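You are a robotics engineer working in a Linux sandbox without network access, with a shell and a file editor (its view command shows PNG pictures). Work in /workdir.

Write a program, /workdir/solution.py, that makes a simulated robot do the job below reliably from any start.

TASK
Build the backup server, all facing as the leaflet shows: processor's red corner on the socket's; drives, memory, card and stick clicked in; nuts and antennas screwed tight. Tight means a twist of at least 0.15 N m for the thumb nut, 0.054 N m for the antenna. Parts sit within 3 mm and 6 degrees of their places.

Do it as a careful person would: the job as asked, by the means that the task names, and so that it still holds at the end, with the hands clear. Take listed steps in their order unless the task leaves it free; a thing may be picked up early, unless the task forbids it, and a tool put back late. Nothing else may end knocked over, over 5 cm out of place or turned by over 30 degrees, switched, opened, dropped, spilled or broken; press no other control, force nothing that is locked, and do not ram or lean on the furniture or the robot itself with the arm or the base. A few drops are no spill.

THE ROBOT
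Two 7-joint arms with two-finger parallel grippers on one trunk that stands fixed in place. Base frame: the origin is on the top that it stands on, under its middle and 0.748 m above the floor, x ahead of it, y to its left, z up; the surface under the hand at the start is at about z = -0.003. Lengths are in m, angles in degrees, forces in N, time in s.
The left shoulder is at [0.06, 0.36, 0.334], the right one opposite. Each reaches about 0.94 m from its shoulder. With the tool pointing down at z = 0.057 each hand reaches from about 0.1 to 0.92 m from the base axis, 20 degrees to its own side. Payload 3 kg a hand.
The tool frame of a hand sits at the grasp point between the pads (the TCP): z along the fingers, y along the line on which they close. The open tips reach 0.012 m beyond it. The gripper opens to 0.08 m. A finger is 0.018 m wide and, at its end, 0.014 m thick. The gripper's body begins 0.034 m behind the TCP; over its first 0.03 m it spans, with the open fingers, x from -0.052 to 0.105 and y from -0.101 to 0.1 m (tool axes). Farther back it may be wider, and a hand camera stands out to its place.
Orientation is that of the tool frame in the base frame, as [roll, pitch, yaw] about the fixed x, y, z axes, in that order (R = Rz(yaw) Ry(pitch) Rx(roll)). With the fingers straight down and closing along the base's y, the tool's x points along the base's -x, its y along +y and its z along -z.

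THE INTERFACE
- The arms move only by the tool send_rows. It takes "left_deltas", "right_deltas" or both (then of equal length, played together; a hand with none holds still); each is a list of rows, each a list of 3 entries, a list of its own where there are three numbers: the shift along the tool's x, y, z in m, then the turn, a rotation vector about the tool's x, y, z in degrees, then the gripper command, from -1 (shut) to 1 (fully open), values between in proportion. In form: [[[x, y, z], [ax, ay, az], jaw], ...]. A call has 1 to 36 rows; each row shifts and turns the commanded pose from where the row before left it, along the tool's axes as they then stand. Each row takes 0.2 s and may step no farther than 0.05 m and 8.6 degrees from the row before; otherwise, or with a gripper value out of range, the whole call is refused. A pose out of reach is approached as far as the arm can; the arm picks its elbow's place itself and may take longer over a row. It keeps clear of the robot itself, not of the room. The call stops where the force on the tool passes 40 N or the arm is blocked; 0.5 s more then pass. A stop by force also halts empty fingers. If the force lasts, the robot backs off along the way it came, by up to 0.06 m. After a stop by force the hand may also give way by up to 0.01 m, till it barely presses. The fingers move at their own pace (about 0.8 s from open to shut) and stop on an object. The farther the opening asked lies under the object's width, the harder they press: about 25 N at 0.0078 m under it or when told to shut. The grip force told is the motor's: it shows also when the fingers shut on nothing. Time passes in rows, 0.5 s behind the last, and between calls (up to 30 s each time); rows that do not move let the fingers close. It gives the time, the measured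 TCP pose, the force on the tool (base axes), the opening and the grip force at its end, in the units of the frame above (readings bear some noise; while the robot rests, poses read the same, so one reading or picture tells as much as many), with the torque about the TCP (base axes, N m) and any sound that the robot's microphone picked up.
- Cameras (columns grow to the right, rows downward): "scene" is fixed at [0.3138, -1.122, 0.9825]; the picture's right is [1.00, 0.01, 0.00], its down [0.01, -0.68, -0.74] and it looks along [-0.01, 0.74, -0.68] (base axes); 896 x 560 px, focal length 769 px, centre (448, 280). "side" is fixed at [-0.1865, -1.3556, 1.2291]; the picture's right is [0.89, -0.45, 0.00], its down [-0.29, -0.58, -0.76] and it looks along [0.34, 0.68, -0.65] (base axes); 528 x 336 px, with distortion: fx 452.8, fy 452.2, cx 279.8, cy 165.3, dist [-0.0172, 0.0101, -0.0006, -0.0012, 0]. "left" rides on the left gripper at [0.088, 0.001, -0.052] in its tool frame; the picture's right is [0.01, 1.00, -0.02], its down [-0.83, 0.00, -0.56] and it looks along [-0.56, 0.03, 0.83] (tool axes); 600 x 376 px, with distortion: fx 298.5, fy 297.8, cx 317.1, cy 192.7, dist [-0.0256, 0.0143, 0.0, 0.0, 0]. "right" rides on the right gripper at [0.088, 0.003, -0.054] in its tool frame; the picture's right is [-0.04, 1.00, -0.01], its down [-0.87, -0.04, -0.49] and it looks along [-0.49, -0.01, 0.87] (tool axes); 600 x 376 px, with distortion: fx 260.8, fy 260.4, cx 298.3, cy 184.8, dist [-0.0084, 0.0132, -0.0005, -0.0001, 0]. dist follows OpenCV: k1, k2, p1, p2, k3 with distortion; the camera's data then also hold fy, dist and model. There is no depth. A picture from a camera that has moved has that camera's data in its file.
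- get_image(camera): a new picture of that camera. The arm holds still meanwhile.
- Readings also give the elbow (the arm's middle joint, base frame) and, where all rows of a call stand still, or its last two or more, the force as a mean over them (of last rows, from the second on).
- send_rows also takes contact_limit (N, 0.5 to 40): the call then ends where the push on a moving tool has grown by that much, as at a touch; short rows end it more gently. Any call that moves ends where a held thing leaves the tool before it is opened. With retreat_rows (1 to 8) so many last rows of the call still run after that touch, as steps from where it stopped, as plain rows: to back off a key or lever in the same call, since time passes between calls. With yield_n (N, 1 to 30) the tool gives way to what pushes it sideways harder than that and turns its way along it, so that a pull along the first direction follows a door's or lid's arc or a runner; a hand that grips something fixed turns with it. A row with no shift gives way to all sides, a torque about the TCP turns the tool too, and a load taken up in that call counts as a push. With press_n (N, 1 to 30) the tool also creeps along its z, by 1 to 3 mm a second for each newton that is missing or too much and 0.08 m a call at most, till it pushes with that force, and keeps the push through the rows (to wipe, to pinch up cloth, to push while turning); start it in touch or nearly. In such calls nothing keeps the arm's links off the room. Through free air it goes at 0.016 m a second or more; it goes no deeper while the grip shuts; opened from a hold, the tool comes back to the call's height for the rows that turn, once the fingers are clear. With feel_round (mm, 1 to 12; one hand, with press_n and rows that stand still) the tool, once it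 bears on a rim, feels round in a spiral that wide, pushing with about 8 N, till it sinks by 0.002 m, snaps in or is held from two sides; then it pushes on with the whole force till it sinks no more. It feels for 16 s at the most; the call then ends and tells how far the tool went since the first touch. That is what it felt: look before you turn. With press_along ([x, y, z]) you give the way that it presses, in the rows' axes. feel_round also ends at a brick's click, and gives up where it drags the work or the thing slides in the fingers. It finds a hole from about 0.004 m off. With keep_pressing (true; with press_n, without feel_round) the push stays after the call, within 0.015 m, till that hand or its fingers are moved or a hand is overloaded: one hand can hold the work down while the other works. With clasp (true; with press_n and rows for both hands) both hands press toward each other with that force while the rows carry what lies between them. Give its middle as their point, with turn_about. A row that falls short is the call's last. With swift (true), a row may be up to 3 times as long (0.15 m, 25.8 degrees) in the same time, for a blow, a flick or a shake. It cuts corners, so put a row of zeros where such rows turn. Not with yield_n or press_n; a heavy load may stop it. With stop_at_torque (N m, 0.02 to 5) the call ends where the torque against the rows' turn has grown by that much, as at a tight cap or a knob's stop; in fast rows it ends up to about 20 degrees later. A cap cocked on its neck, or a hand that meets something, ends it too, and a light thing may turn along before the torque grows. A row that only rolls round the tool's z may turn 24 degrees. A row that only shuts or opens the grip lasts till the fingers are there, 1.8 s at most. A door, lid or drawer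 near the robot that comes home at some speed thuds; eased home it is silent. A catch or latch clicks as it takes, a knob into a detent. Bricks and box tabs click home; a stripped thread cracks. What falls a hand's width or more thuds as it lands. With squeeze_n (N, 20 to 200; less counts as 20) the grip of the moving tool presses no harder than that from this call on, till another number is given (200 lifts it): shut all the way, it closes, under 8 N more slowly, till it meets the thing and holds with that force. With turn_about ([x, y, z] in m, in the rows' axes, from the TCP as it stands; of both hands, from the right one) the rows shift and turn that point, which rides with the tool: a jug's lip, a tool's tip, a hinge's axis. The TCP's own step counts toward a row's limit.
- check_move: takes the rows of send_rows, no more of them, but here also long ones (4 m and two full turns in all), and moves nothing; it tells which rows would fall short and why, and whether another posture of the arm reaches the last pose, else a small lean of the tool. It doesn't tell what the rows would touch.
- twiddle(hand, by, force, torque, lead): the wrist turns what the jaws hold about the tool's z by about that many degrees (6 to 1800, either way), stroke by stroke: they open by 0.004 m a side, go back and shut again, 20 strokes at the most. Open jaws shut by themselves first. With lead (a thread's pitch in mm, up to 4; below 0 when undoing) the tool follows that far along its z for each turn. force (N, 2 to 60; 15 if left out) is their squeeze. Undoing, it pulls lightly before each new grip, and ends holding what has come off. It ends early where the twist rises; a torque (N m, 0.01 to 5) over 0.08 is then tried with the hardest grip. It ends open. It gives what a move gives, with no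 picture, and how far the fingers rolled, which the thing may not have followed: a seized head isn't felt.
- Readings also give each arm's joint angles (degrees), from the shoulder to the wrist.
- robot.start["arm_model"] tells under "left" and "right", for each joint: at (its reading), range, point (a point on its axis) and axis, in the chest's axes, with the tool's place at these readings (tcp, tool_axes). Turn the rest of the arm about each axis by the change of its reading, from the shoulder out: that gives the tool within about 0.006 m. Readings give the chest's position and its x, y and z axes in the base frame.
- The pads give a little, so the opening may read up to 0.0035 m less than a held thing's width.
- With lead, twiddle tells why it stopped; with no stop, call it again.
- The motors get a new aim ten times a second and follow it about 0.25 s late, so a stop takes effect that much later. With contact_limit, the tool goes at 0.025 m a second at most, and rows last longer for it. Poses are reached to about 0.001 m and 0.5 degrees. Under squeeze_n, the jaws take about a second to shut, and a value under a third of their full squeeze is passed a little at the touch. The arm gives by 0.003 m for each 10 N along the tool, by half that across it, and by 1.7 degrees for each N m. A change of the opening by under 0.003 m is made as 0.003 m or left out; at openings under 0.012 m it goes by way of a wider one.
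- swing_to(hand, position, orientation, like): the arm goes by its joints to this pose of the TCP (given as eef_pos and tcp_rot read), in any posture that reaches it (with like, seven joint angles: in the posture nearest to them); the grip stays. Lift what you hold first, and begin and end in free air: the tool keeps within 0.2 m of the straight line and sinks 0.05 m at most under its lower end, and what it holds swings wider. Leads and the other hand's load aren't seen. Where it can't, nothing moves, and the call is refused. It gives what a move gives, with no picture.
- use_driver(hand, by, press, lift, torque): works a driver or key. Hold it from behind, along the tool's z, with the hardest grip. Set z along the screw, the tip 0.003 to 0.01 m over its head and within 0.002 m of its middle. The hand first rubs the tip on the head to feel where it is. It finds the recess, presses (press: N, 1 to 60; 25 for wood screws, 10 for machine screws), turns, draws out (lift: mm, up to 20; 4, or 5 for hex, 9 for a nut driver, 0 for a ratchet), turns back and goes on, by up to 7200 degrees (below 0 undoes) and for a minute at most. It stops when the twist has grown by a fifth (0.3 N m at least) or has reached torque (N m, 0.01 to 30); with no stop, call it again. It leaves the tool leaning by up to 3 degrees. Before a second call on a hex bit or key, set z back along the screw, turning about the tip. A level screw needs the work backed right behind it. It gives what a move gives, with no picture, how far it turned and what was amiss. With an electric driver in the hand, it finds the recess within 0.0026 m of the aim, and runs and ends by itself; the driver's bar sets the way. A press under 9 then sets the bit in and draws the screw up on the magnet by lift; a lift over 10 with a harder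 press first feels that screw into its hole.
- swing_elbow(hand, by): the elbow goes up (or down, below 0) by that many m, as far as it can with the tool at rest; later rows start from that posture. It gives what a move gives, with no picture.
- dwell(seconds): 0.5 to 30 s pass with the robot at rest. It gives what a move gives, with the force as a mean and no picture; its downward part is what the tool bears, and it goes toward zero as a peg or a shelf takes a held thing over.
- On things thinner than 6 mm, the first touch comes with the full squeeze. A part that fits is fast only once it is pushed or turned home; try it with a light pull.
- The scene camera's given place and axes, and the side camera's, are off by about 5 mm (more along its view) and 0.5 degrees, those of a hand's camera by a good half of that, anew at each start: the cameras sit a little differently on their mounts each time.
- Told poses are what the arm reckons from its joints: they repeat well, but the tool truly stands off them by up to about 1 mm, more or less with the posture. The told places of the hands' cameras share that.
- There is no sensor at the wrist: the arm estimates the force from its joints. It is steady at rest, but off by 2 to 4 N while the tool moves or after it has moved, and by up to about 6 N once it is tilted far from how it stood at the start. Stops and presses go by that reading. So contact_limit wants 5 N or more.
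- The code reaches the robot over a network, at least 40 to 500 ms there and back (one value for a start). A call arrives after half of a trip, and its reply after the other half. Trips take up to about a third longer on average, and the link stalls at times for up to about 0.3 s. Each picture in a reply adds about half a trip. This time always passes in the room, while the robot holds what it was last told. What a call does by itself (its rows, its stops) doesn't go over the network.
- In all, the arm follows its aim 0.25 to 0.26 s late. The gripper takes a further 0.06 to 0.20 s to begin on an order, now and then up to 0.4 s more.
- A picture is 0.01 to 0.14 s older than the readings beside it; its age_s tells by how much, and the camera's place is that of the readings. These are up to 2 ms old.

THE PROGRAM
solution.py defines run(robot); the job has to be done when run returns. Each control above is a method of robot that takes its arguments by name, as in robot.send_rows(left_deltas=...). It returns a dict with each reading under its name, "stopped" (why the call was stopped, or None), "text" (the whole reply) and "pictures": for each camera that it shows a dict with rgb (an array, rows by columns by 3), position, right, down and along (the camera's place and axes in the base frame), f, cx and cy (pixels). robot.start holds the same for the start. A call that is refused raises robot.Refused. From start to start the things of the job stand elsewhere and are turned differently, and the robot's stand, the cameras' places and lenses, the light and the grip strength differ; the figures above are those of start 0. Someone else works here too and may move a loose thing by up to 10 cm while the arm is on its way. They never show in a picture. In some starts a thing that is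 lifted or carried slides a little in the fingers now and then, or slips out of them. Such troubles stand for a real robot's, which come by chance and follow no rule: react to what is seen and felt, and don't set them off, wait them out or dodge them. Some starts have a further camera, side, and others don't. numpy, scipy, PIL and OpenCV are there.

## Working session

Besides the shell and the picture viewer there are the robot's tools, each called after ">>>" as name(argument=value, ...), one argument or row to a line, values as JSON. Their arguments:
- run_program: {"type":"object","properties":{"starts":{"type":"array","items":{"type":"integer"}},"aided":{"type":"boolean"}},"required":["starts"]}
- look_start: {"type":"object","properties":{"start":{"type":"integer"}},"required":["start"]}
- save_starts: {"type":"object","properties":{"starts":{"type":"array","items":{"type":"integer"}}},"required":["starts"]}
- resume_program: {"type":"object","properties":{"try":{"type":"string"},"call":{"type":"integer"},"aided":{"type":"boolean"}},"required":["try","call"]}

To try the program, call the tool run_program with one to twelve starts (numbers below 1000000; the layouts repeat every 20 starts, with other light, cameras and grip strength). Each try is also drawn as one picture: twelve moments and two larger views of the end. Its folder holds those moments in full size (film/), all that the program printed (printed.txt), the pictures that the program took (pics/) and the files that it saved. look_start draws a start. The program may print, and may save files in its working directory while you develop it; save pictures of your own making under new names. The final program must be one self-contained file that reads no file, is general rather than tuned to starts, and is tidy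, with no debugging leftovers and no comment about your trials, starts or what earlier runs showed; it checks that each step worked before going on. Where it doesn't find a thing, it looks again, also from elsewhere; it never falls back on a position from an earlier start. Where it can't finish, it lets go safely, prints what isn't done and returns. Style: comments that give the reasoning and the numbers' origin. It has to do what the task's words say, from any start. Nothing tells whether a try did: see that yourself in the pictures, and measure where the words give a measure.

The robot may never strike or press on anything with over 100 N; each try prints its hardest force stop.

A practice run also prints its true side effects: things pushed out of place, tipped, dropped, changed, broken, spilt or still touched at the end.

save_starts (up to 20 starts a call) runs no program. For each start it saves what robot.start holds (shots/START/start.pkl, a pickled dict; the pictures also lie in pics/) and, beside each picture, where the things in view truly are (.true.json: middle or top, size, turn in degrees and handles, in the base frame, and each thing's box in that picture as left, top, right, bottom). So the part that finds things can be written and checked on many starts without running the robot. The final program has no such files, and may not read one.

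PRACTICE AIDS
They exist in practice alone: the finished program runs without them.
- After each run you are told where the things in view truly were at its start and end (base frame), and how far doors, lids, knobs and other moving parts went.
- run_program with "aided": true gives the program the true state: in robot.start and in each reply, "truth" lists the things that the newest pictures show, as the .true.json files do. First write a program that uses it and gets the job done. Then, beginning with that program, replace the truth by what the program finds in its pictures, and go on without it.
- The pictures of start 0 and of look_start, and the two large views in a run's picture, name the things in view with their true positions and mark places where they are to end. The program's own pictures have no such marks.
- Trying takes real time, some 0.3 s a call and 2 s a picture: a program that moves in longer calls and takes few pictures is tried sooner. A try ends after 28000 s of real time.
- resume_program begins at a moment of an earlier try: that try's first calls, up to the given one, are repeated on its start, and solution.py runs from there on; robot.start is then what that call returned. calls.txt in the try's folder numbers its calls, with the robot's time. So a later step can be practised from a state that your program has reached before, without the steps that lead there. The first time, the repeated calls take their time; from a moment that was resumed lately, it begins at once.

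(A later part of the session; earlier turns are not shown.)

>>> run_program(
  starts=[220,221,222,223,224,225,226,227,228,229],
)

```text
start 220: the program ran to its end; ended at 2079 s after 1026 calls; force stops 0; side effects: none; picture: runs/043_start220/film.png
truly, at the start (base frame, m): backup server middle [0.343, -0.105, 0.038], turned -2.0 degrees; processor middle [0.28, 0.126, 0.017], turned -172.0 degrees; heat sink middle [0.328, 0.266, 0.019], turned -84.0 degrees; cooling fan middle [0.42, 0.276, 0.011], turned -84.0 degrees; hard drive middle [0.265, -0.365, 0.056], turned -174.0 degrees; hard drive middle [0.315, -0.359, 0.056], turned -174.0 degrees; hard drive middle [0.366, -0.354, 0.056], turned -174.0 degrees; hard drive middle [0.417, -0.348, 0.056], turned -174.0 degrees; memory module middle [0.196, 0.256, 0.021], turned 96.0 degrees; memory module middle [0.246, 0.262, 0.021], turned 96.0 degrees; network card middle [0.282, -0.491, 0.029], turned -174.0 degrees; boot stick middle [0.362, -0.488, 0.031], turned -95.0 degrees; thumb nut middle [0.405, 0.116, 0.013], turned 134.0 degrees; antenna middle [0.494, -0.35, 0.056], turned -174.0 degrees; thumb nut middle [0.471, 0.162, 0.013], turned 70.0 degrees; antenna middle [0.504, -0.441, 0.056], turned -174.0 degrees
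truly, at the end (base frame, m): backup server middle [0.342, -0.105, 0.038], turned -2.0 degrees; coin cell middle [0.328, -0.157, 0.029], turned -1.0 degrees; processor middle [0.257, -0.14, 0.023], turned -2.0 degrees; heat sink middle [0.257, -0.14, 0.04], turned -2.0 degrees; cooling fan middle [0.258, -0.139, 0.061], turned 179.0 degrees; hard drive middle [0.377, -0.111, 0.069], turned -1.0 degrees; hard drive middle [0.406, -0.111, 0.069], turned -1.0 degrees; hard drive middle [0.434, -0.112, 0.069], turned -2.0 degrees; hard drive middle [0.463, -0.113, 0.069], turned -2.0 degrees; memory module middle [0.259, -0.048, 0.035], turned -1.0 degrees; memory module middle [0.258, -0.079, 0.036], turned -2.0 degrees; network card middle [0.333, -0.064, 0.043], turned -2.0 degrees; boot stick middle [0.418, -0.175, 0.045], turned 179.0 degrees; thumb nut middle [0.293, -0.141, 0.075], turned 72.0 degrees; antenna middle [0.381, -0.037, 0.079], turned 94.0 degrees; thumb nut middle [0.22, -0.139, 0.075], turned -20.0 degrees
processor: it is not home
cooling fan: stopped in row 7 (left hand): the held thing left the tool; the commanded pose is now the measured one
thumb nut: stopped in row 10 (left hand): the held thing left the tool; the commanded pose is now the measured one
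boot stick: stopped in row 3 (right hand): the held thing left the tool; the commanded pose is now the measured one
The server is built.

start 221: the program ran to its end; ended at 1807 s after 983 calls; force stops 0; side effects: none; picture: runs/043_start221/film.png
truly, at the start (base frame, m): backup server middle [0.399, -0.067, 0.041], turned 92.0 degrees; coin cell middle [0.252, 0.221, 0.018], turned -16.0 degrees; processor middle [0.296, 0.174, 0.019], turned 174.0 degrees; heat sink middle [0.367, 0.308, 0.022], turned -94.0 degrees; cooling fan middle [0.459, 0.302, 0.013], turned -94.0 degrees; hard drive middle [0.229, -0.301, 0.059], turned 1.0 degrees; hard drive middle [0.281, -0.301, 0.059], turned 1.0 degrees; hard drive middle [0.354, -0.3, 0.059], turned 175.0 degrees; hard drive middle [0.4, -0.277, 0.059], turned 6.0 degrees; memory module middle [0.222, 0.318, 0.024], turned 85.0 degrees; memory module middle [0.278, 0.335, 0.024], turned 86.0 degrees; network card middle [0.234, -0.43, 0.032], turned -179.0 degrees; boot stick middle [0.321, -0.437, 0.034], turned 101.0 degrees; thumb nut middle [0.436, 0.178, 0.016], turned 83.0 degrees; antenna middle [0.456, -0.333, 0.059], turned 55.0 degrees; thumb nut middle [0.429, 0.135, 0.016], turned 164.0 degrees
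truly, at the end (base frame, m): backup server middle [0.399, -0.067, 0.041], turned 92.0 degrees; processor middle [0.438, -0.152, 0.026], turned 92.0 degrees; heat sink middle [0.439, -0.151, 0.043], turned -88.0 degrees; cooling fan middle [0.438, -0.152, 0.063], turned -89.0 degrees; hard drive middle [0.402, -0.032, 0.072], turned 91.0 degrees; hard drive middle [0.401, -0.003, 0.072], turned 92.0 degrees; hard drive middle [0.4, 0.025, 0.072], turned 92.0 degrees; hard drive middle [0.399, 0.054, 0.072], turned 91.0 degrees; memory module middle [0.345, -0.154, 0.038], turned -89.0 degrees; memory module middle [0.376, -0.153, 0.037], turned 92.0 degrees; network card middle [0.358, -0.079, 0.045], turned 91.0 degrees; boot stick middle [0.464, 0.013, 0.048], turned -88.0 degrees; thumb nut middle [0.439, -0.189, 0.078], turned -16.0 degrees; antenna middle [0.328, -0.032, 0.082], turned -83.0 degrees; thumb nut middle [0.437, -0.115, 0.078], turned 146.0 degrees; antenna middle [0.325, 0.05, 0.082], turned 70.0 degrees
memory module: it has slid too far
coin cell: it is not home
The server is built.

start 222: the program ran to its end; ended at 2122 s after 1177 calls; force stops 2, the hardest at 40 N; side effects: none; picture: runs/043_start222/film.png
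truly, at the start (base frame, m): backup server middle [0.259, 0.06, 0.037], turned 0.0 degrees; coin cell middle [0.286, 0.266, 0.015], turned 3.0 degrees; processor middle [0.336, 0.231, 0.017], turned 1.0 degrees; heat sink middle [0.398, 0.361, 0.019], turned -89.0 degrees; cooling fan middle [0.484, 0.362, 0.012], turned -89.0 degrees; hard drive middle [0.237, -0.266, 0.054], turned -2.0 degrees; hard drive middle [0.285, -0.267, 0.054], turned -2.0 degrees; hard drive middle [0.333, -0.269, 0.054], turned -2.0 degrees; hard drive middle [0.381, -0.271, 0.054], turned -2.0 degrees; memory module middle [0.284, 0.374, 0.021], turned 87.0 degrees; memory module middle [0.329, 0.365, 0.021], turned 90.0 degrees; network card middle [0.236, -0.386, 0.029], turned 178.0 degrees; boot stick middle [0.321, -0.385, 0.031], turned 72.0 degrees; thumb nut middle [0.41, 0.219, 0.014], turned -160.0 degrees; antenna middle [0.428, -0.282, 0.054], turned 101.0 degrees; thumb nut middle [0.475, 0.151, 0.006], turned -122.0 degrees
truly, at the end (base frame, m): backup server middle [0.257, 0.058, 0.037], turned 1.0 degrees; coin cell middle [0.247, 0.01, 0.028], turned 1.0 degrees; processor middle [0.179, 0.021, 0.023], turned 1.0 degrees; heat sink middle [0.179, 0.021, 0.039], turned -179.0 degrees; cooling fan middle [0.178, 0.021, 0.058], turned -179.0 degrees; hard drive middle [0.371, 0.056, 0.066], turned 1.0 degrees; hard drive middle [0.29, 0.055, 0.066], turned 1.0 degrees; hard drive middle [0.317, 0.055, 0.066], turned 1.0 degrees; hard drive middle [0.344, 0.056, 0.066], turned 1.0 degrees; memory module middle [0.177, 0.108, 0.034], turned 1.0 degrees; memory module middle [0.177, 0.079, 0.034], turned 1.0 degrees; network card middle [0.246, 0.096, 0.042],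 turned 1.0 degrees; boot stick middle [0.332, -0.004, 0.043], turned -179.0 degrees; thumb nut middle [0.213, 0.022, 0.072], turned -46.0 degrees; antenna middle [0.291, 0.124, 0.075], turned 94.0 degrees; thumb nut middle [0.144, 0.021, 0.071], turned 79.0 degrees
thumb nut: the force on the tool passed its limit at 40 N (the readings are from after the stop); the commanded pose is now the measured one
The server is built.

start 223: the program ran to its end; ended at 2319 s after 1261 calls; force stops 0; side effects: none; picture: runs/043_start223/film.png
truly, at the start (base frame, m): backup server middle [0.297, -0.071, 0.03], turned -26.0 degrees; coin cell middle [0.222, 0.245, 0.009], turned 176.0 degrees; processor middle [0.299, 0.206, 0.01], turned 173.0 degrees; heat sink middle [0.357, 0.335, 0.012], turned -89.0 degrees; cooling fan middle [0.444, 0.336, 0.005], turned -89.0 degrees; hard drive middle [0.241, -0.289, 0.047], turned 0.0 degrees; hard drive middle [0.289, -0.289, 0.047], turned 0.0 degrees; hard drive middle [0.337, -0.289, 0.047], turned 0.0 degrees; hard drive middle [0.385, -0.289, 0.047], turned 0.0 degrees; memory module middle [0.246, 0.323, 0.014], turned 90.0 degrees; memory module middle [0.292, 0.349, 0.014], turned 95.0 degrees; network card middle [0.244, -0.409, 0.022], turned -180.0 degrees; boot stick middle [0.322, -0.41, 0.024], turned -112.0 degrees; thumb nut middle [0.441, 0.151, -0.001], turned 116.0 degrees; antenna middle [0.458, -0.298, 0.047], turned -68.0 degrees; thumb nut middle [0.375, 0.189, 0.007], turned 172.0 degrees
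truly, at the end (base frame, m): backup server middle [0.296, -0.068, 0.03], turned -27.0 degrees; coin cell middle [0.264, -0.105, 0.021], turned 154.0 degrees; processor middle [0.21, -0.063, 0.016], turned -27.0 degrees; heat sink middle [0.209, -0.062, 0.032], turned -27.0 degrees; cooling fan middle [0.208, -0.062, 0.051], turned -28.0 degrees; hard drive middle [0.323, -0.086, 0.06], turned -27.0 degrees; hard drive middle [0.347, -0.099, 0.06], turned -27.0 degrees; hard drive middle [0.371, -0.111, 0.06], turned -27.0 degrees; hard drive middle [0.395, -0.124, 0.06], turned -28.0 degrees; memory module middle [0.249, 0.015, 0.027], turned -27.0 degrees; memory module middle [0.236, -0.011, 0.027], turned -27.0 degrees; network card middle [0.304, -0.029, 0.035], turned -27.0 degrees; boot stick middle [0.332, -0.158, 0.037], turned 153.0 degrees; thumb nut middle [0.178, -0.046, 0.064], turned -59.0 degrees; antenna middle [0.357, -0.026, 0.068], turned -164.0 degrees; thumb nut middle [0.24, -0.078, 0.065], turned -6.0 degrees
processor: stopped in row 25 (right hand): the held thing left the tool; the commanded pose is now the measured one
processor: stopped in row 15 (right hand): the held thing left the tool; the commanded pose is now the measured one
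network card: it is not home
The server is built.

start 224: the program ran to its end; ended at 2189 s after 1368 calls; force stops 18, the hardest at 50 N; side effects: none; picture: runs/043_start224/film.png
truly, at the start (base frame, m): backup server middle [0.305, -0.003, 0.037], turned -120.0 degrees; processor middle [0.295, 0.237, 0.018], turned 8.0 degrees; heat sink middle [0.353, 0.362, 0.02], turned -89.0 degrees; cooling fan middle [0.437, 0.364, 0.013], turned -89.0 degrees; hard drive middle [0.243, -0.258, 0.054], turned 0.0 degrees; hard drive middle [0.289, -0.258, 0.054], turned 0.0 degrees; hard drive middle [0.319, -0.263, 0.054], turned -3.0 degrees; hard drive middle [0.361, -0.263, 0.054], turned 14.0 degrees; memory module middle [0.243, 0.353, 0.022], turned 85.0 degrees; memory module middle [0.302, 0.366, 0.022], turned 98.0 degrees; network card middle [0.247, -0.374, 0.029], turned -180.0 degrees; boot stick middle [0.32, -0.383, 0.031], turned 80.0 degrees; thumb nut middle [0.342, 0.243, 0.015], turned 17.0 degrees; antenna middle [0.448, -0.286, 0.054], turned -17.0 degrees; thumb nut middle [0.451, 0.231, 0.015], turned -147.0 degrees; antenna middle [0.453, -0.349, 0.054], turned -180.0 degrees
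truly, at the end (base frame, m): backup server middle [0.304, -0.007, 0.037], turned -120.0 degrees; coin cell middle [0.268, 0.026, 0.029], turned 61.0 degrees; processor middle [0.313, 0.077, 0.024], turned -120.0 degrees; heat sink middle [0.313, 0.077, 0.039], turned -120.0 degrees; cooling fan middle [0.314, 0.077, 0.057], turned -120.0 degrees; hard drive middle [0.285, -0.032, 0.066], turned -120.0 degrees; hard drive middle [0.272, -0.055, 0.066], turned -120.0 degrees; hard drive middle [0.26, -0.078, 0.066], turned -120.0 degrees; hard drive middle [0.247, -0.1, 0.066], turned -120.0 degrees; memory module middle [0.386, 0.035, 0.034], turned 60.0 degrees; memory module middle [0.362, 0.049, 0.034], turned 60.0 degrees; network card middle [0.341, -0.016, 0.042], turned -120.0 degrees; boot stick middle [0.216, -0.038, 0.044], turned 60.0 degrees; thumb nut middle [0.297, 0.048, 0.07], turned -162.0 degrees; antenna middle [0.343, -0.067, 0.074], turned -148.0 degrees; thumb nut middle [0.33, 0.106, 0.071], turned 150.0 degrees
ve: stopped in row 2 (right hand): the force on the tool passed its limit at 42 N (the readings are from after the stop); the commanded pose is now the measured one
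hard drive: stopped in row 2 (right hand): the force on the tool passed its limit at 45 N (the readings are from after the stop); the commanded pose is now the measured one
hard drive: stopped in row 2 (right hand): the force on the tool passed its limit at 47 N (the readings are from after the stop); the commanded pose is now the measured one
hard drive: stopped in row 2 (right hand): the force on the tool passed its limit at 47 N (the readings are from after the stop); the commanded pose is now the measured one
hard drive: stopped in row 2 (right hand): the force on the tool passed its limit at 46 N (the readings are from after the stop); the commanded pose is now the measured one
hard drive: stopped in row 2 (right hand): the force on the tool passed its limit at 44 N (the readings are from after the stop); the commanded pose is now the measured one
hard drive: stopped in row 2 (right hand): the force on the tool passed its limit at 48 N (the readings are from after the stop); the commanded pose is now the measured one
hard drive: stopped in row 2 (right hand): the force on the tool passed its limit at 46 N (the readings are from after the stop); the commanded pose is now the measured one
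hard drive: stopped in row 2 (right hand): the force on the tool passed its limit at 45 N (the readings are from after the stop); the commanded pose is now the measured one
hard drive: stopped in row 2 (right hand): the force on the tool passed its limit at 44 N (the readings are from after the stop); the commanded pose is now the measured one
hard drive: stopped in row 2 (right hand): the force on the tool passed its limit at 46 N (the readings are from after the stop); the commanded pose is now the measured one
hard drive: stopped in row 2 (right hand): the force on the tool passed its limit at 48 N (the readings are from after the stop); the commanded pose is now the measured one
hard drive: stopped in row 2 (right hand): the force on the tool passed its limit at 46 N (the readings are from after the stop); the commanded pose is now the measured one
hard drive: stopped in row 2 (right hand): the force on the tool passed its limit at 43 N (the readings are from after the stop); the commanded pose is now the measured one
Stopped: Trouble('the hard drive is not home after 18 attempts')
Not done: hard drive

start 225: the program ran to its end; ended at 1732 s after 940 calls; force stops 0; side effects: none; picture: runs/043_start225/film.png
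truly, at the start (base frame, m): backup server middle [0.335, -0.009, 0.028], turned 175.0 degrees; processor middle [0.307, 0.156, 0.009], turned -165.0 degrees; heat sink middle [0.384, 0.274, 0.011], turned -97.0 degrees; cooling fan middle [0.468, 0.265, 0.003], turned -97.0 degrees; hard drive middle [0.217, -0.336, 0.044], turned -4.0 degrees; hard drive middle [0.263, -0.339, 0.044], turned -4.0 degrees; hard drive middle [0.31, -0.342, 0.044], turned -4.0 degrees; hard drive middle [0.356, -0.345, 0.044], turned -4.0 degrees; memory module middle [0.25, 0.308, 0.013], turned 83.0 degrees; memory module middle [0.296, 0.299, 0.013], turned 92.0 degrees; network card middle [0.212, -0.452, 0.02], turned 176.0 degrees; boot stick middle [0.295, -0.439, 0.022], turned 76.0 degrees; thumb nut middle [0.362, 0.143, 0.005], turned 144.0 degrees; antenna middle [0.446, -0.349, 0.044], turned 127.0 degrees; thumb nut middle [0.385, 0.109, 0.005], turned -51.0 degrees; antenna middle [0.42, -0.442, 0.044], turned 176.0 degrees
truly, at the end (base frame, m): backup server middle [0.332, -0.009, 0.028], turned 176.0 degrees; processor middle [0.411, 0.019, 0.014], turned 176.0 degrees; heat sink middle [0.412, 0.019, 0.03], turned -4.0 degrees; cooling fan middle [0.413, 0.02, 0.048], turned -5.0 degrees; hard drive middle [0.301, -0.003, 0.057], turned 176.0 degrees; hard drive middle [0.275, -0.001, 0.057], turned 176.0 degrees; hard drive middle [0.249, 0.001, 0.057], turned 176.0 degrees; hard drive middle [0.223, 0.003, 0.057], turned 176.0 degrees; memory module middle [0.405, -0.065, 0.025], turned -4.0 degrees; memory module middle [0.408, -0.037, 0.025], turned -5.0 degrees; network card middle [0.339, -0.047, 0.032], turned 175.0 degrees; boot stick middle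 [0.266, 0.058, 0.034], turned -4.0 degrees; thumb nut middle [0.378, 0.021, 0.062], turned 88.0 degrees; antenna middle [0.22, -0.064, 0.065], turned -137.0 degrees; thumb nut middle [0.445, 0.016, 0.061], turned -71.0 degrees; antenna middle [0.294, -0.07, 0.065], turned 21.0 degrees
antenna: the fingers did not close on it
The server is built.

start 226: the program ran to its end; ended at 2370 s after 1395 calls; force stops 0; side effects: none; picture: runs/043_start226/film.png
truly, at the start (base frame, m): backup server middle [0.297, 0.071, 0.04], turned 152.0 degrees; coin cell middle [0.235, 0.314, 0.017], turned -14.0 degrees; processor middle [0.31, 0.268, 0.018], turned -11.0 degrees; heat sink middle [0.391, 0.401, 0.021], turned -95.0 degrees; cooling fan middle [0.483, 0.393, 0.012], turned -95.0 degrees; hard drive middle [0.22, -0.206, 0.058], turned -2.0 degrees; hard drive middle [0.254, -0.209, 0.058], turned -5.0 degrees; hard drive middle [0.288, -0.21, 0.058], turned -6.0 degrees; hard drive middle [0.378, -0.204, 0.058], turned -6.0 degrees; memory module middle [0.259, 0.419, 0.023], turned 85.0 degrees; memory module middle [0.291, 0.418, 0.023], turned 87.0 degrees; network card middle [0.194, -0.332, 0.031], turned 175.0 degrees; boot stick middle [0.25, -0.336, 0.033], turned 82.0 degrees; thumb nut middle [0.35, 0.224, 0.015], turned -136.0 degrees; antenna middle [0.431, -0.235, 0.058], turned -85.0 degrees; thumb nut middle [0.44, 0.226, 0.015], turned 21.0 degrees
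truly, at the end (base frame, m): backup server middle [0.296, 0.072, 0.04], turned 153.0 degrees; coin cell middle [0.33, 0.112, 0.03], turned 153.0 degrees; processor middle [0.389, 0.066, 0.024], turned 153.0 degrees; heat sink middle [0.388, 0.066, 0.042], turned -27.0 degrees; cooling fan middle [0.389, 0.067, 0.062], turned -27.0 degrees; hard drive middle [0.19, 0.131, 0.071], turned 153.0 degrees; hard drive middle [0.216, 0.118, 0.071], turned 153.0 degrees; hard drive middle [0.267, 0.092, 0.071], turned 153.0 degrees; hard drive middle [0.241, 0.105, 0.071], turned 153.0 degrees; memory module middle [0.346, -0.016, 0.037], turned -28.0 degrees; memory module middle [0.36, 0.012, 0.036], turned -27.0 degrees; network card middle [0.287, 0.031, 0.045], turned 153.0 degrees; boot stick middle [0.257, 0.168, 0.046], turned -27.0 degrees; thumb nut middle [0.356, 0.083, 0.076], turned -7.0 degrees; antenna middle [0.158, 0.064, 0.08], turned 85.0 degrees; thumb nut middle [0.421, 0.05, 0.076], turned 155.0 degrees
hard drive: stopped in row 18 (left hand): the held thing left the tool; the commanded pose is now the measured one
coin cell: stopped in row 26 (right hand): the held thing left the tool; the commanded pose is now the measured one
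coin cell: it is not home
antenna: stopped in row 12 (right hand): the held thing left the tool; the commanded pose is now the measured one
boot stick: the hand fell short
hard drive: it is not home
hard drive: stopped in row 5 (right hand): the held thing left the tool; the commanded pose is now the measured one
hard drive: stopped in row 5 (right hand): the held thing left the tool; the commanded pose is now the measured one
The server is built.

start 227: the program ran to its end; ended at 2061 s after 1042 calls; force stops 0; side effects: none; picture: runs/043_start227/film.png
truly, at the start (base frame, m): backup server middle [0.31, 0.006, 0.037], turned -99.0 degrees; coin cell middle [0.274, 0.273, 0.013], turned -4.0 degrees; processor middle [0.334, 0.233, 0.015], turned 14.0 degrees; heat sink middle [0.405, 0.369, 0.017], turned -93.0 degrees; cooling fan middle [0.499, 0.365, 0.009], turned -93.0 degrees; hard drive middle [0.24, -0.247, 0.055], turned -4.0 degrees; hard drive middle [0.27, -0.271, 0.055], turned 8.0 degrees; hard drive middle [0.344, -0.255, 0.055], turned -4.0 degrees; hard drive middle [0.375, -0.252, 0.055], turned 3.0 degrees; memory module middle [0.283, 0.381, 0.019], turned 95.0 degrees; memory module middle [0.342, 0.371, 0.019], turned 87.0 degrees; network card middle [0.234, -0.378, 0.028], turned 176.0 degrees; boot stick middle [0.322, -0.387, 0.03], turned 99.0 degrees; thumb nut middle [0.463, 0.231, 0.011], turned 105.0 degrees; antenna middle [0.465, -0.248, 0.055], turned -49.0 degrees; thumb nut middle [0.436, 0.211, 0.011], turned 104.0 degrees
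truly, at the end (base frame, m): backup server middle [0.308, 0.004, 0.037], turned -99.0 degrees; coin cell middle [0.259, 0.025, 0.027], turned -99.0 degrees; processor middle [0.286, 0.095, 0.021], turned -99.0 degrees; heat sink middle [0.286, 0.095, 0.039], turned -99.0 degrees; cooling fan middle [0.285, 0.096, 0.059], turned -99.0 degrees; hard drive middle [0.285, -0.117, 0.069], turned -99.0 degrees; hard drive middle [0.299, -0.03, 0.069], turned -99.0 degrees; hard drive middle [0.294, -0.059, 0.069], turned -99.0 degrees; hard drive middle [0.289, -0.088, 0.069], turned -99.0 degrees; memory module middle [0.378, 0.081, 0.033], turned 81.0 degrees; memory module middle [0.347, 0.086, 0.034], turned -99.0 degrees; network card middle [0.351, 0.009, 0.041], turned -99.0 degrees; boot stick middle [0.228, -0.063, 0.044], turned 81.0 degrees; thumb nut middle [0.291, 0.133, 0.074], turned -142.0 degrees; antenna middle [0.372, -0.044, 0.078], turned -50.0 degrees; thumb nut middle [0.279, 0.059, 0.074], turned -56.0 degrees
processor: stopped in row 12 (right hand): the held thing left the tool; the commanded pose is now the measured one
memory module: stopped in row 19 (left hand): the held thing left the tool; the commanded pose is now the measured one
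antenna: stopped in row 6 (right hand): the held thing left the tool; the commanded pose is now the measured one
The server is built.

start 228: the program ran to its end; ended at 2427 s after 1296 calls; force stops 1, the hardest at 40 N; side effects: none; picture: runs/043_start228/film.png
truly, at the start (base frame, m): backup server middle [0.305, -0.149, 0.039], turned 178.0 degrees; processor middle [0.288, 0.094, 0.017], turned -5.0 degrees; heat sink middle [0.363, 0.229, 0.02], turned -92.0 degrees; cooling fan middle [0.457, 0.226, 0.011], turned -92.0 degrees; hard drive middle [0.253, -0.388, 0.057], turned 1.0 degrees; hard drive middle [0.289, -0.394, 0.057], turned 0.0 degrees; hard drive middle [0.357, -0.385, 0.057], turned 1.0 degrees; hard drive middle [0.409, -0.384, 0.057], turned 1.0 degrees; memory module middle [0.209, 0.238, 0.022], turned 73.0 degrees; memory module middle [0.28, 0.237, 0.022], turned -92.0 degrees; network card middle [0.27, -0.514, 0.03], turned -172.0 degrees; boot stick middle [0.326, -0.499, 0.032], turned 96.0 degrees; thumb nut middle [0.345, 0.107, 0.014], turned -53.0 degrees; antenna middle [0.485, -0.419, 0.057], turned -2.0 degrees; thumb nut middle [0.449, 0.066, 0.014], turned -34.0 degrees; antenna middle [0.49, -0.487, 0.057], turned -179.0 degrees
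truly, at the end (base frame, m): backup server middle [0.305, -0.15, 0.039], turned 178.0 degrees; processor middle [0.393, -0.115, 0.024], turned 178.0 degrees; heat sink middle [0.393, -0.115, 0.041], turned 178.0 degrees; cooling fan middle [0.394, -0.114, 0.062], turned 178.0 degrees; hard drive middle [0.27, -0.144, 0.071], turned 178.0 degrees; hard drive middle [0.241, -0.143, 0.071], turned 178.0 degrees; hard drive middle [0.211, -0.142, 0.071], turned 179.0 degrees; hard drive middle [0.182, -0.141, 0.071], turned 178.0 degrees; memory module middle [0.39, -0.209, 0.036], turned -2.0 degrees; memory module middle [0.391, -0.177, 0.036], turned -2.0 degrees; network card middle [0.315, -0.192, 0.044], turned 178.0 degrees; boot stick middle [0.228, -0.078, 0.046], turned 178.0 degrees; thumb nut middle [0.356, -0.114, 0.077], turned 49.0 degrees; antenna middle [0.265, -0.219, 0.081], turned 178.0 degrees; thumb nut middle [0.431, -0.116, 0.076], turned -142.0 degrees; antenna middle [0.182, -0.217, 0.081], turned 33.0 degrees
memory module: stopped in row 6 (right hand): the held thing left the tool; the commanded pose is now the measured one
memory module: stopped in row 28 (right hand): the held thing left the tool; the commanded pose is now the measured one
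memory module: stopped in row 8 (left hand): the held thing left the tool; the commanded pose is now the measured one
memory module: stopped in row 4 (right hand): the held thing left the tool; the commanded pose is now the measured one
cooling fan: it was moved
The server is built.

start 229: the program ran to its end; ended at 1860 s after 1175 calls; force stops 0; side effects: none; picture: runs/043_start229/film.png
truly, at the start (base frame, m): backup server middle [0.26, 0.057, 0.036], turned 13.0 degrees; coin cell middle [0.265, 0.309, 0.013], turned -7.0 degrees; processor middle [0.332, 0.26, 0.015], turned -179.0 degrees; heat sink middle [0.41, 0.391, 0.017], turned -97.0 degrees; cooling fan middle [0.502, 0.38, 0.009], turned -97.0 degrees; hard drive middle [0.207, -0.196, 0.055], turned -6.0 degrees; hard drive middle [0.244, -0.19, 0.055], turned -7.0 degrees; hard drive middle [0.331, -0.209, 0.055], turned -8.0 degrees; hard drive middle [0.362, -0.213, 0.055], turned -6.0 degrees; memory module middle [0.283, 0.391, 0.019], turned 84.0 degrees; memory module middle [0.347, 0.396, 0.019], turned 99.0 degrees; network card middle [0.196, -0.324, 0.028], turned 174.0 degrees; boot stick middle [0.245, -0.321, 0.03], turned 99.0 degrees; thumb nut middle [0.454, 0.243, 0.011], turned -92.0 degrees; antenna middle [0.419, -0.246, 0.055], turned 29.0 degrees; thumb nut middle [0.483, 0.197, 0.011], turned -178.0 degrees
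truly, at the end (base frame, m): backup server middle [0.257, 0.057, 0.036], turned 13.0 degrees; processor middle [0.182, 0.003, 0.021], turned 13.0 degrees; heat sink middle [0.182, 0.002, 0.038], turned -167.0 degrees; cooling fan middle [0.182, 0.002, 0.059], turned -167.0 degrees; hard drive middle [0.377, 0.08, 0.068], turned 13.0 degrees; hard drive middle [0.349, 0.074, 0.068], turned 13.0 degrees; hard drive middle [0.293, 0.061, 0.068], turned 13.0 degrees; hard drive middle [0.321, 0.067, 0.068], turned 12.0 degrees; memory module middle [0.161, 0.093, 0.033], turned 13.0 degrees; memory module middle [0.168, 0.063, 0.034], turned -168.0 degrees; network card middle [0.237, 0.095, 0.041], turned 13.0 degrees; boot stick middle [0.349, 0.008, 0.044], turned 12.0 degrees; thumb nut middle [0.218, 0.01, 0.074], turned -51.0 degrees; antenna middle [0.278, 0.134, 0.077], turned -126.0 degrees; thumb nut middle [0.145, -0.006, 0.073], turned -46.0 degrees; antenna middle [0.359, 0.152, 0.077], turned 17.0 degrees
The server is built.
```

```bash
cd /workdir; cut -c1-130 runs/043_start224/printed.txt | head -12; ls runs/043_start224; grep -n . runs/043_start224/calls.txt | tail -150 | cut -d: -f2- | awk '{printf "%s:%s:%s ", $1, $2, substr($4,1,4)} END {print ""}'; ls runs/043_start224/pics | tail -6
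```

```text
hard drive: stopped in row 1 (right hand): the force on the tool passed its limit at 40 N (the readings are from after the stop); 
hard drive: stopped in row 2 (right hand): the force on the tool passed its limit at 50 N (the readings are from after the stop); 
hard drive: stopped in row 2 (right hand): the force on the tool passed its limit at 47 N (the readings are from after the stop); 
hard drive: stopped in row 1 (right hand): the force on the tool passed its limit at 43 N (the readings are from after the stop); 
hard drive: stopped in row 2 (right hand): the force on the tool passed its limit at 42 N (the readings are from after the stop); 
hard drive: stopped in row 2 (right hand): the force on the tool passed its limit at 45 N (the readings are from after the stop); 
hard drive: stopped in row 2 (right hand): the force on the tool passed its limit at 47 N (the readings are from after the stop); 
hard drive: stopped in row 2 (right hand): the force on the tool passed its limit at 47 N (the readings are from after the stop); 
hard drive: stopped in row 2 (right hand): the force on the tool passed its limit at 46 N (the readings are from after the stop); 
hard drive: stopped in row 2 (right hand): the force on the tool passed its limit at 44 N (the readings are from after the stop); 
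hard drive: stopped in row 2 (right hand): the force on the tool passed its limit at 48 N (the readings are from after the stop); 
hard drive: stopped in row 2 (right hand): the force on the tool passed its limit at 46 N (the readings are from after the stop); 
calls.txt
film
film.png
pics
printed.txt
solution.py
1219:2007.3:send 1220:2008.3:send 1221:2009.4:send 1222:2010.4:send 1223:2011.4:send 1224:2012.5:send 1225:2013.5:send 1226:2015.1:send 1227:2015.9:send 1228:2017.1:send 1229:2019.6:send 1230:2019.7:chec 1231:2021.1:send 1232:2021.2:get_ 1233:2021.5:chec 1234:2024.3:send 1235:2024.5:get_ 1236:2025.6:chec 1237:2025.7:chec 1238:2027.1:send 1239:2030.8:send 1240:2030.9:get_ 1241:2032.0:send 1242:2032.8:send 1243:2035.0:send 1244:2036.5:send 1245:2037.9:send 1246:2039.0:send 1247:2040.0:send 1248:2041.0:send 1249:2042.1:send 1250:2043.1:send 1251:2044.2:send 1252:2045.4:send 1253:2046.3:send 1254:2047.5:send 1255:2050.0:send 1256:2050.1:chec 1257:2051.5:send 1258:2051.6:get_ 1259:2051.9:chec 1260:2054.7:send 1261:2054.9:get_ 1262:2055.9:chec 1263:2056.1:chec 1264:2057.4:send 1265:2061.2:send 1266:2061.3:get_ 1267:2062.3:send 1268:2063.2:send 1269:2065.5:send 1270:2067.0:send 1271:2068.0:send 1272:2069.1:send 1273:2070.1:send 1274:2071.1:send 1275:2072.2:send 1276:2073.2:send 1277:2074.3:send 1278:2075.8:send 1279:2076.6:send 1280:2077.7:send 1281:2080.1:send 1282:2080.3:chec 1283:2081.6:send 1284:2081.8:get_ 1285:2082.1:chec 1286:2084.9:send 1287:2085.1:get_ 1288:2086.2:chec 1289:2086.4:chec 1290:2087.7:send 1291:2091.4:send 1292:2091.6:get_ 1293:2092.6:send 1294:2093.4:send 1295:2095.7:send 1296:2097.4:send 1297:2098.5:send 1298:2099.5:send 1299:2100.6:send 1300:2101.6:send 1301:2102.6:send 1302:2103.7:send 1303:2104.7:send 1304:2105.7:send 1305:2106.5:send 1306:2108.4:send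 1307:2110.9:send 1308:2111.0:chec 1309:2112.3:send 1310:2112.5:get_ 1311:2112.8:chec 1312:2115.6:send 1313:2115.7:get_ 1314:2116.8:chec 1315:2116.9:chec 1316:2118.2:send 1317:2122.0:send 1318:2122.1:get_ 1319:2123.1:send 1320:2124.0:send 1321:2126.4:send 1322:2127.9:send 1323:2128.9:send 1324:2130.0:send 1325:2131.0:send 1326:2132.1:send 1327:2133.1:send 1328:2134.2:send 1329:2135.2:send 1330:2136.3:send 1331:2137.1:send 1332:2139.0:send 1333:2141.4:send 1334:2141.6:chec 1335:2142.9:send 1336:2143.2:get_ 1337:2143.5:chec 1338:2146.5:send 1339:2146.6:get_ 1340:2147.7:chec 1341:2147.8:chec 1342:2149.1:send 1343:2152.9:send 1344:2153.1:get_ 1345:2154.1:send 1346:2154.9:send 1347:2157.1:send 1348:2158.7:send 1349:2160.1:send 1350:2161.2:send 1351:2162.2:send 1352:2163.2:send 1353:2164.3:send 1354:2165.3:send 1355:2166.3:send 1356:2167.4:send 1357:2168.9:send 1358:2169.7:send 1359:2171.6:send 1360:2174.1:send 1361:2174.2:chec 1362:2175.6:send 1363:2175.8:get_ 1364:2176.0:chec 1365:2178.9:send 1366:2179.0:get_ 1367:2186.1:send 1368:2188.9:swin 
986_right.json
986_right.png
989_right.json
989_right.png
994_right.json
994_right.png
```

View /workdir/runs/043_start224/film.png

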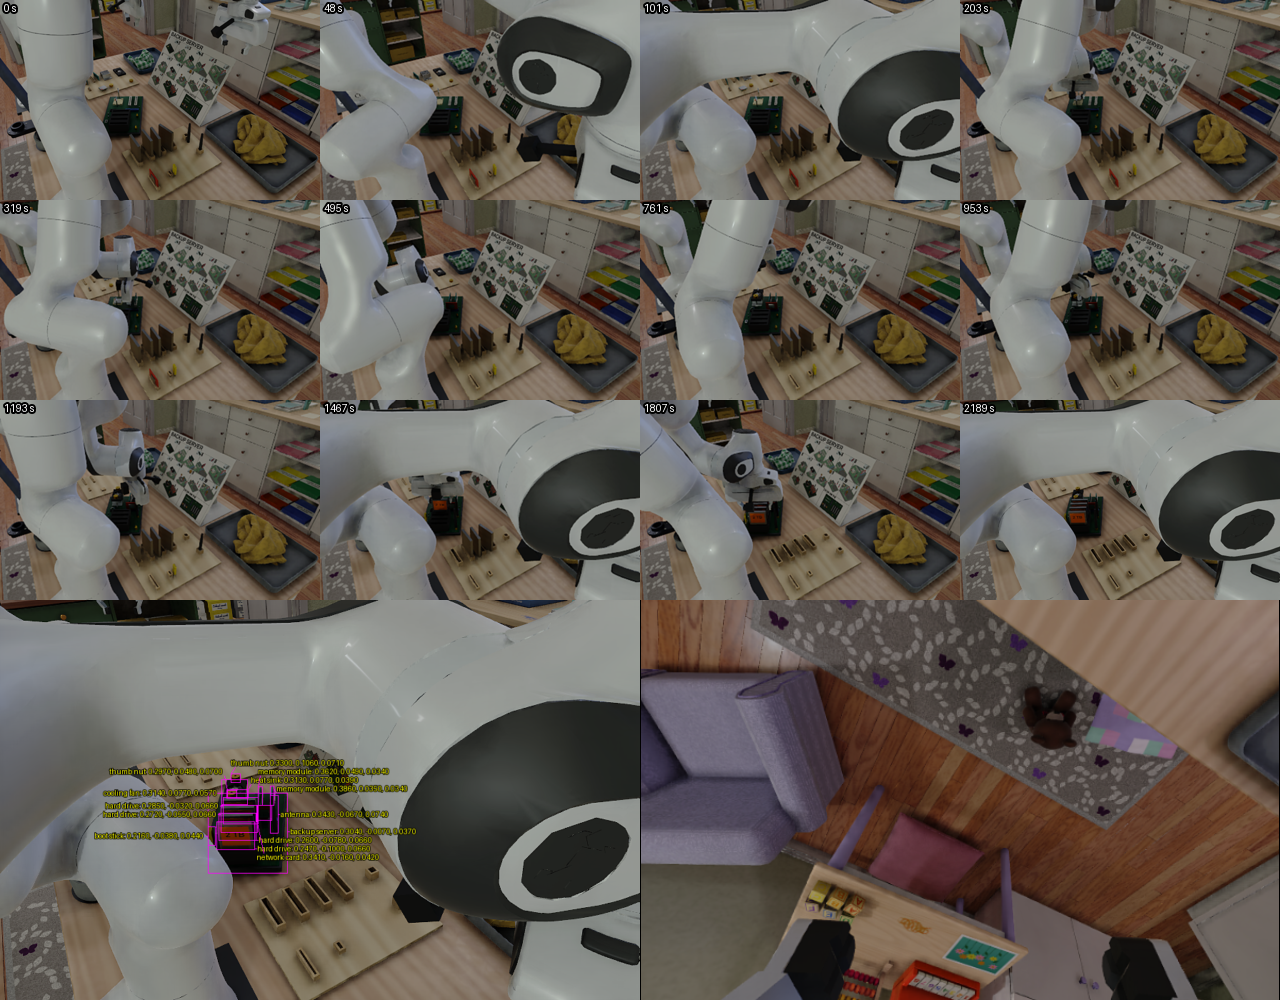

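```bash
cd /workdir && for s in 179 189 190; do echo "=== $s"; grep -a "== mem\|held\|entered\|sunk\|option\|width\|TROUBLE" runs/042_start$s/log.txt | sed 's/np.float64//g;s/  */ /g' | cut -c1-150 | head -34; done
```

```text
=== 179
100 == memory module [246. 268. 19.] 129s
~100 option (32, (20.8)) right w 66 lean 5 along 0
~118 width 66.4 66.5 23.7 [-0.4 -1. -1.3]
~123 held 0.76 0.77 [-0.2 0.4 0.3 1.5 -0.3 0. ] [ 0.6 -0.3 -0.5] y0 t1
~125 held 0.77 0.79 [-0.3 0.3 0.1 1.7 -0.3 0.1] [ 0.2 -0.6 0.1] y0 t1
~142 sunk 0.8
142 entered 7 [ 0.1 0.2 -1. ] [-0.6 2.1 -0.8] [-0.3 -0. 0.7] [-0.8 0.7 -1.5]
158 == memory module [291. 261. 19.] 268s
~158 option (26, (25.2)) right w 66 lean 0 along 0
~171 width 66.4 66.5 23.8 [-0.1 -0.7 -0.1]
~174 held 0.75 0.78 [ 0.1 0.2 0. 2. -0. -0. ] [ 0.7 -0.6 0. ] y0 t0
~176 held 0.72 0.74 [ 0.1 -0.2 0. 1.7 -0. -0.1] [ 0.3 -0.3 -0.2] y0 t0
196 not entered [-0. 0. -0.9] [-0. 1.7 0.4] [ 0. -0.3 0.6] [0.1 0.5 0.2] [ 0.2 -1.8 0.7] y1 t11
198 held 0.37 0.75 [-0.1 -3.6 1.8 -8.2 -0.1 0.2] [-0.2 -1.4 1. ] y1 t11
~200 held 0.73 0.73 [ 0. 0.3 -0.3 0.9 -0.1 0.1] [ 0.3 -0.6 -0.9] y0 t2
228 not entered [ 0.1 0.7 -1.1] [-0.4 2.5 0.6] [0.3 0.5 0.8] [0.5 0.4 0.6] [ 0.1 -1.9 0.1] y2 t8
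~230 held 0.6 0.67 [-0.2 -3.3 0.6 -5.4 -0.6 0.5] [-0.1 -1.6 0.6] y2 t8
~232 held 0.55 0.67 [ 0.2 -2.3 1. -3.7 -0.7 0.6] [ 0.1 -1.1 0.3] y2 t8
276 not entered [-0.4 -0.7 -0.1] [-0.9 0.4 -0. ] [-0.1 -0.7 -0.3] [ 0.4 0.7 -0.4] [ 0.5 -2.3 3.7] y2 t12
282 TROUBLE it does not enter its seat
285 == memory module [460. 0. 9.] 482s
~285 option (21, (14.6)) right w 66 lean 0 along 0
~305 width 30.2 31.5 24.4 [-0.8 0. 0.4]
337 TROUBLE no hand gets it to its seat
340 == memory module [471. -59. -3.] 545s
~352 width 30.2 31.5 23.9 [-1.1 -0.2 0.2]
~367 width 65.9 66.5 24.1 [0.1 2. 4.4]
373 held 0.52 0.77 [ 0.3 0.9 -3.6 -1.7 0. -0.2] [ 0.4 0.8 -4.5] y0 t4
~375 held 0.73 0.73 [ 0.1 0.3 0. 0.7 0.1 -0.1] [-0.2 0.1 -0.3] y0 t6
~384 sunk 1.1
~384 entered 3 [-0. -0.1 0.9] [-0.3 0.4 0.7] [ 0.1 -0.9 -1. ]
398 option (84, (22.7)) right w 6 lean 30 along 0
~416 width 4.9 5.5 23.9 [-0.7 0.8 -0.9]
~428 sunk 0.8
=== 189
100 == memory module [282. 391. 20.] 123s
~100 option (51, (18.5)) right w 70 lean 0 along 0
~118 width 70.2 70.5 38.7 [-1.1 -0.1 1.6]
~121 held 0.69 0.71 [-0.5 0.9 0. 2.6 0. -0.1] [-0.1 -1.1 0.5] y0 t0
~123 held 0.68 0.71 [-0.6 1. 0.2 2.2 0.1 0.1] [ 0. -1.1 0.4] y0 t0
143 not entered [-0.2 1.1 -0. ] [-0.1 0.8 -0.3] [ 0.1 -0.1 -0.4] [ 0.1 0.2 -0.3] [ 0.4 -0.1 0.5] y2 t6
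145 held 0.5 0.72 [-0.1 3.2 0.4 8.1 -1. 1. ] [ 0.5 -0.3 0.3] y1 t6
~147 held 0.79 0.78 [-0.2 -0.5 0.2 -0.5 -0.9 1.2] [ 0.3 -1.1 0.8] y1 t2
175 not entered [-0.1 1. 0.2] [-0.2 0.9 -0.2] [-0.3 0.5 0. ] [-0.1 0.2 0.1] [ 0.3 -1.5 0.6] y1 t2
~177 held 0.75 0.76 [-0.8 0.3 0.6 0.4 -0.6 0.9] [ 0.2 -0.7 0.8] y1 t2
~179 held 0.77 0.77 [-0.2 -0.4 0.2 -0. -0.5 0.8] [ 0.3 -1.1 0.4] y1 t2
223 not entered [ 0.2 0.6 -0.5] [0.4 0.9 0. ] [ 0.2 -0.8 0.1] [0.5 1. 0.2] [ 0.1 -1. 1.5] y2 t2
229 TROUBLE it does not enter its seat
232 == memory module [430. -80. 9.] 391s
~232 option (19, (16.5)) right w 70 lean 0 along 0
253 width 0.0 70.5 30.4 [ 1.3 -1.5 1.3]
253 TROUBLE the fingers did not close on it
256 == memory module [429. -81. 12.] 421s
~256 option (43, (17.7)) right w 70 lean 10 along 0
291 TROUBLE it was moved
292 == memory module [429. -65. -5.] 469s
~309 width 31.8 33.0 39.1 [0.6 4.1 4.4]
~324 width 70.2 70.5 39.3 [ 0. -0.2 1.1]
~330 held 0.55 0.64 [ 0.4 -1. -0.1 -3.8 0.1 0.1] [0.9 0.2 0.5] y0 t1
~332 held 0.63 0.68 [ 0.5 -0.7 -0.1 -3.2 0.2 -0. ] [ 0.6 0.3 -0.2] y0 t1
~341 sunk 1.2
~341 entered 3 [ 0.1 -0.7 -0.6] [0.5 2.3 1.1] [ 0.1 -0.7 -0.3]
356 == memory module [346. 396. 19.] 597s
358 option (70, (9.5)) right w 3 lean 15 along 0
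~371 width 3.0 3.0 38.9 [ 0.4 -0.3 2.6]
~387 sunk 0.9
387 entered 4 [-1.8 -0.4 0.2] [-1.8 -0.3 0.4] [ 0.1 -1.2 2.7] [-1.6 -0.1 1.4]
401 option (129, (1.4)) left w 56 lean 35 along 0
406 option (158, (1.5)) left w 56 lean 35 along 0
=== 190
100 == memory module [286. 324. 22.] 127s
~102 option (26, (24.4)) right w 71 lean 0 along 0
~120 width 70.9 71.0 44.1 [-1.7 -0.8 -0.2]
123 held 0.15 0.79 [ 0.3 2.1 -11.7 2.7 0.1 -0.4] [ -0.8 1. -11.6] y-1 t0
~125 held 0.77 0.77 [-0.3 -0.7 -0.4 -0.9 0.1 -0.3] [-1.7 -0.1 -0.3] y0 t2
~134 sunk 1.4
~134 entered 3 [-0.3 -0.6 -0.8] [0.3 2.4 1. ] [-0.2 -0.1 -0.3]
147 == memory module [334. 310. 22.] 244s
~149 option (26, (25.0)) right w 71 lean 0 along 0
~162 width 70.9 71.0 43.9 [ 0.3 -1.2 0.5]
~165 held 0.76 0.78 [ 0.7 1.2 0.2 2.5 -0.6 0.1] [ 0.2 0.5 -0.7] y0 t1
~167 held 0.67 0.7 [ 0.3 0.8 0.1 2.6 -0.4 0.1] [-0.8 0.3 -0.4] y0 t0
187 not entered [-0.5 -0.3 -0.8] [-0.5 2.2 0.7] [ 0. -0.2 0.2] [0.3 0.7 0.3] [-0.7 -0.8 0.9] y1 t10
189 held 0.37 0.71 [ 0. -3.1 0.6 -7.6 -0.4 0.4] [-0.6 -1.5 0.1] y1 t10
~191 held 0.6 0.63 [ 0.2 -0.1 0.2 1.2 -0.6 0.3] [-1.1 -0.3 0.1] y1 t2
219 not entered [-0.3 0.8 -0.9] [-0.2 1. -0.8] [-0.3 0.3 -0.9] [-0.3 0.4 -1.7] [-1.1 -0.9 -0. ] y0 t5
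~221 held 0.61 0.64 [ 0.6 -1.4 0.3 -2.7 -0.6 0.2] [-0.3 -0.8 0.4] y0 t5
~223 held 0.64 0.64 [ 0.3 -0.6 1. -0.9 -0.6 0.3] [-0.6 -0.4 0.6] y1 t5
267 not entered [ 0.2 -0.2 -0.3] [ 0. 0.3 -0.4] [ 0.1 -1.1 -0.3] [ 0.4 0.8 -0.4] [-1.4 -1.3 1. ] y-2 t3
273 TROUBLE it does not enter its seat
276 == memory module [450. 50. 14.] 463s
~276 option (19, (16.3)) left w 71 lean 0 along 0
~317 width 32.0 33.5 44.0 [-1.3 0.2 1.3]
322 STOP stopped in row 8 (left hand): the held thing left the tool; the commanded pose is now the measured one None [429. 42. 130.]
322 TROUBLE stopped in row 8 (left hand): the held thing left the tool; the commanded pose i
325 == memory module None 554s
~357 width 32.0 33.5 43.6 [-0.2 -0.9 2.4]
~372 width 70.9 71.0 44.1 [-2.1 -0.5 -0.3]
~378 held 0.64 0.65 [ 0. -0.3 -0.2 0.9 0.1 -0. ] [-1. -0.8 -0.5] y1 t2
~380 held 0.6 0.66 [-0.2 0.1 -0.2 3. 0.1 0. ] [-1.4 -0.4 -0.5] y1 t2
~385 sunk 1.0
~385 entered 1 [ 0.2 0.7 -1.2]
400 option (207, (3.3)) right w 6 lean 55 along 0
~416 width 5.0 5.8 43.9 [ 1. -1.1 0.1]
```

```bash
cd /workdir && ls runs | cut -c1-3 | uniq | tr '\n' ' '; python3 - <<'E'
import glob,re
for R in ('042','040'):
  for r in sorted(glob.glob(f'runs/{R}_*')):
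    cur=None; out=[]
    for l in open(r+'/log.txt',errors='ignore'):
        l=re.sub(r'\s+',' ',l.replace('np.float64','')).strip()
        if '== ' in l: cur=l.split('== ')[1][:3]
        if cur=='mem':
            if ' width ' in l: out.append('\n   w'+l.split()[2][:2])
            if 'sunk' in l: out.append('S'+l.split()[-1])
            if 'entered' in l:
                v=[[float(x) for x in g.split()] for g in re.findall(r'\[([^\]]*)\]',l)]
                out.append(('NOT' if 'not' in l else 'n'+l.split()[2])+' '+' '.join('(%g %g)'%(a[1],a[2]) for a in v[:4]))
            if 'pushed' in l: out.append('P'+l.split()[2]+('s' if 'snap' in l else '-'))
    print(r[-12:],' '.join(out))
E
```

```text
002 003 004 005 006 007 008 009 011 012 013 014 015 016 017 018 019 020 021 022 023 024 025 026 027 028 029 030 031 032 033 035 036 037 038 039 040 041 042 043 042_start179 
   w66 S0.8 n7 (0.2 -1) (2.1 -0.8) (-0 0.7) (0.7 -1.5) P13s 
   w66 NOT (0 -0.9) (1.7 0.4) (-0.3 0.6) (0.5 0.2) NOT (0.7 -1.1) (2.5 0.6) (0.5 0.8) (0.4 0.6) NOT (-0.7 -0.1) (0.4 -0) (-0.7 -0.3) (0.7 -0.4) 
   w30 
   w30 
   w65 S1.1 n3 (-0.1 0.9) (0.4 0.7) (-0.9 -1) P11s
042_start184 
   w62 S0.8 n3 (-0 -0.9) (1.1 1) (-0.1 -0.4) P12s 
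   w63 S0.5 n3 (-0.4 -0.7) (1.5 1) (-0.2 -0.2) P14s
042_start185 
   w63 NOT (-0.2 0.1) (-0 0.1) (-0.1 0.4) (0.2 0.3) S1.2 n5 (1.1 -0.2) (1 0) (-0.8 0.4) (0.2 -0.9) P11s 
   w63 S0.8 n1 (-0.1 -1.4) P12s
042_start189 
   w70 NOT (1.1 -0) (0.8 -0.3) (-0.1 -0.4) (0.2 -0.3) NOT (1 0.2) (0.9 -0.2) (0.5 0) (0.2 0.1) NOT (0.6 -0.5) (0.9 0) (-0.8 0.1) (1 0.2) 
   w0. 
   w31 
   w70 S1.2 n3 (-0.7 -0.6) (2.3 1.1) (-0.7 -0.3) P12s 
   w3. S0.9 n4 (-0.4 0.2) (-0.3 0.4) (-1.2 2.7) (-0.1 1.4) P11s
042_start190 
   w70 S1.4 n3 (-0.6 -0.8) (2.4 1) (-0.1 -0.3) P10s 
   w70 NOT (-0.3 -0.8) (2.2 0.7) (-0.2 0.2) (0.7 0.3) NOT (0.8 -0.9) (1 -0.8) (0.3 -0.9) (0.4 -1.7) NOT (-0.2 -0.3) (0.3 -0.4) (-1.1 -0.3) (0.8 -0.4) 
   w32 
   w32 
   w70 S1.0 n1 (0.7 -1.2) P10s
042_start196 
   w65 S1.4 n1 (0.2 -1.2) P11s 
   w65 S1.1 n1 (0.3 -2.1) P9s
042_start202 
   w65 S0.4 n1 (-0.2 -1.6) P13s 
   w65 S0.9 n1 (0.6 -1.2) P12s
042_start206 
   w69 S1.2 n3 (-0.5 -1) (2 0.7) (-0.5 -0.6) P11s 
   w69 S1.1 n3 (-0.1 -1) (1.4 0.6) (0.8 -1.1) P12s
042_start211 
   w2. S0.8 n3 (-0.4 -0.8) (1.4 0.6) (-0.4 -1) P18- 
   w63 S1.5 n3 (-0.3 -1.1) (1.9 1.2) (0 -1.2) P10s 
   w62 S1.1 n1 (-0.3 -1.3) P11s
042_start218 
   w66 S1.1 n3 (0.7 0.9) (1 0.8) (-0 -0.6) P12s 
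   w66 S0.6 n3 (0.2 0.8) (0.3 0.6) (-0.6 -0.3) P13s
040_start181 
   w70 n1 (0.2 -1.7) P10s 
   w69 n1 (0.1 -1.8) P10s
040_start182 
   w65 n1 (0 -3.1) P12s 
   w65 n1 (0.7 -1.9) P12s
040_start184 
   w62 n1 (-0.3 -1.6) P11s 
   w63 n10 (-0.7 -1.3) (0.5 0.5) (0.9 -2.4) P12s
040_start185 
   w63 n8 (0.5 -1.1) (0.5 -1) (-0.2 -0.8) P14s 
   w63 n1 (-0.5 -2.5) P11s
040_start187 
   w70 n1 (0.2 -1.8) P12s 
   w70 n1 (0.7 -2.4) P11s
040_start189 
   w70 n1 (0.2 -1.8) P11s 
   w3. NOT (-0.2 0.6) (-0.3 -0.3) (-0.8 -0.3) (0 -0.5) n1 (-0.1 -1.7) P15- 
   w3. n1 (0.4 -3.1) 
   w3. n1 (0.2 -2.1) P21s
040_start190 
   w70 n3 (0.5 -1.4) (0.5 -1.2) (0.2 -1.6) P12s 
   w70 n1 (-0.7 -2) P13s
040_start192 
   w69 n1 (-0.3 -2.2) P9s 
   w70 n1 (-0.3 -2.8) P10s
040_start196 
   w64 n1 (0.3 -1.8) P9s 
   w65 n1 (0.3 -2.2) P10s
040_start199 
   w66 n1 (0.4 -2.3) P12s 
   w66 n1 (0.1 -2.1) P11s
```

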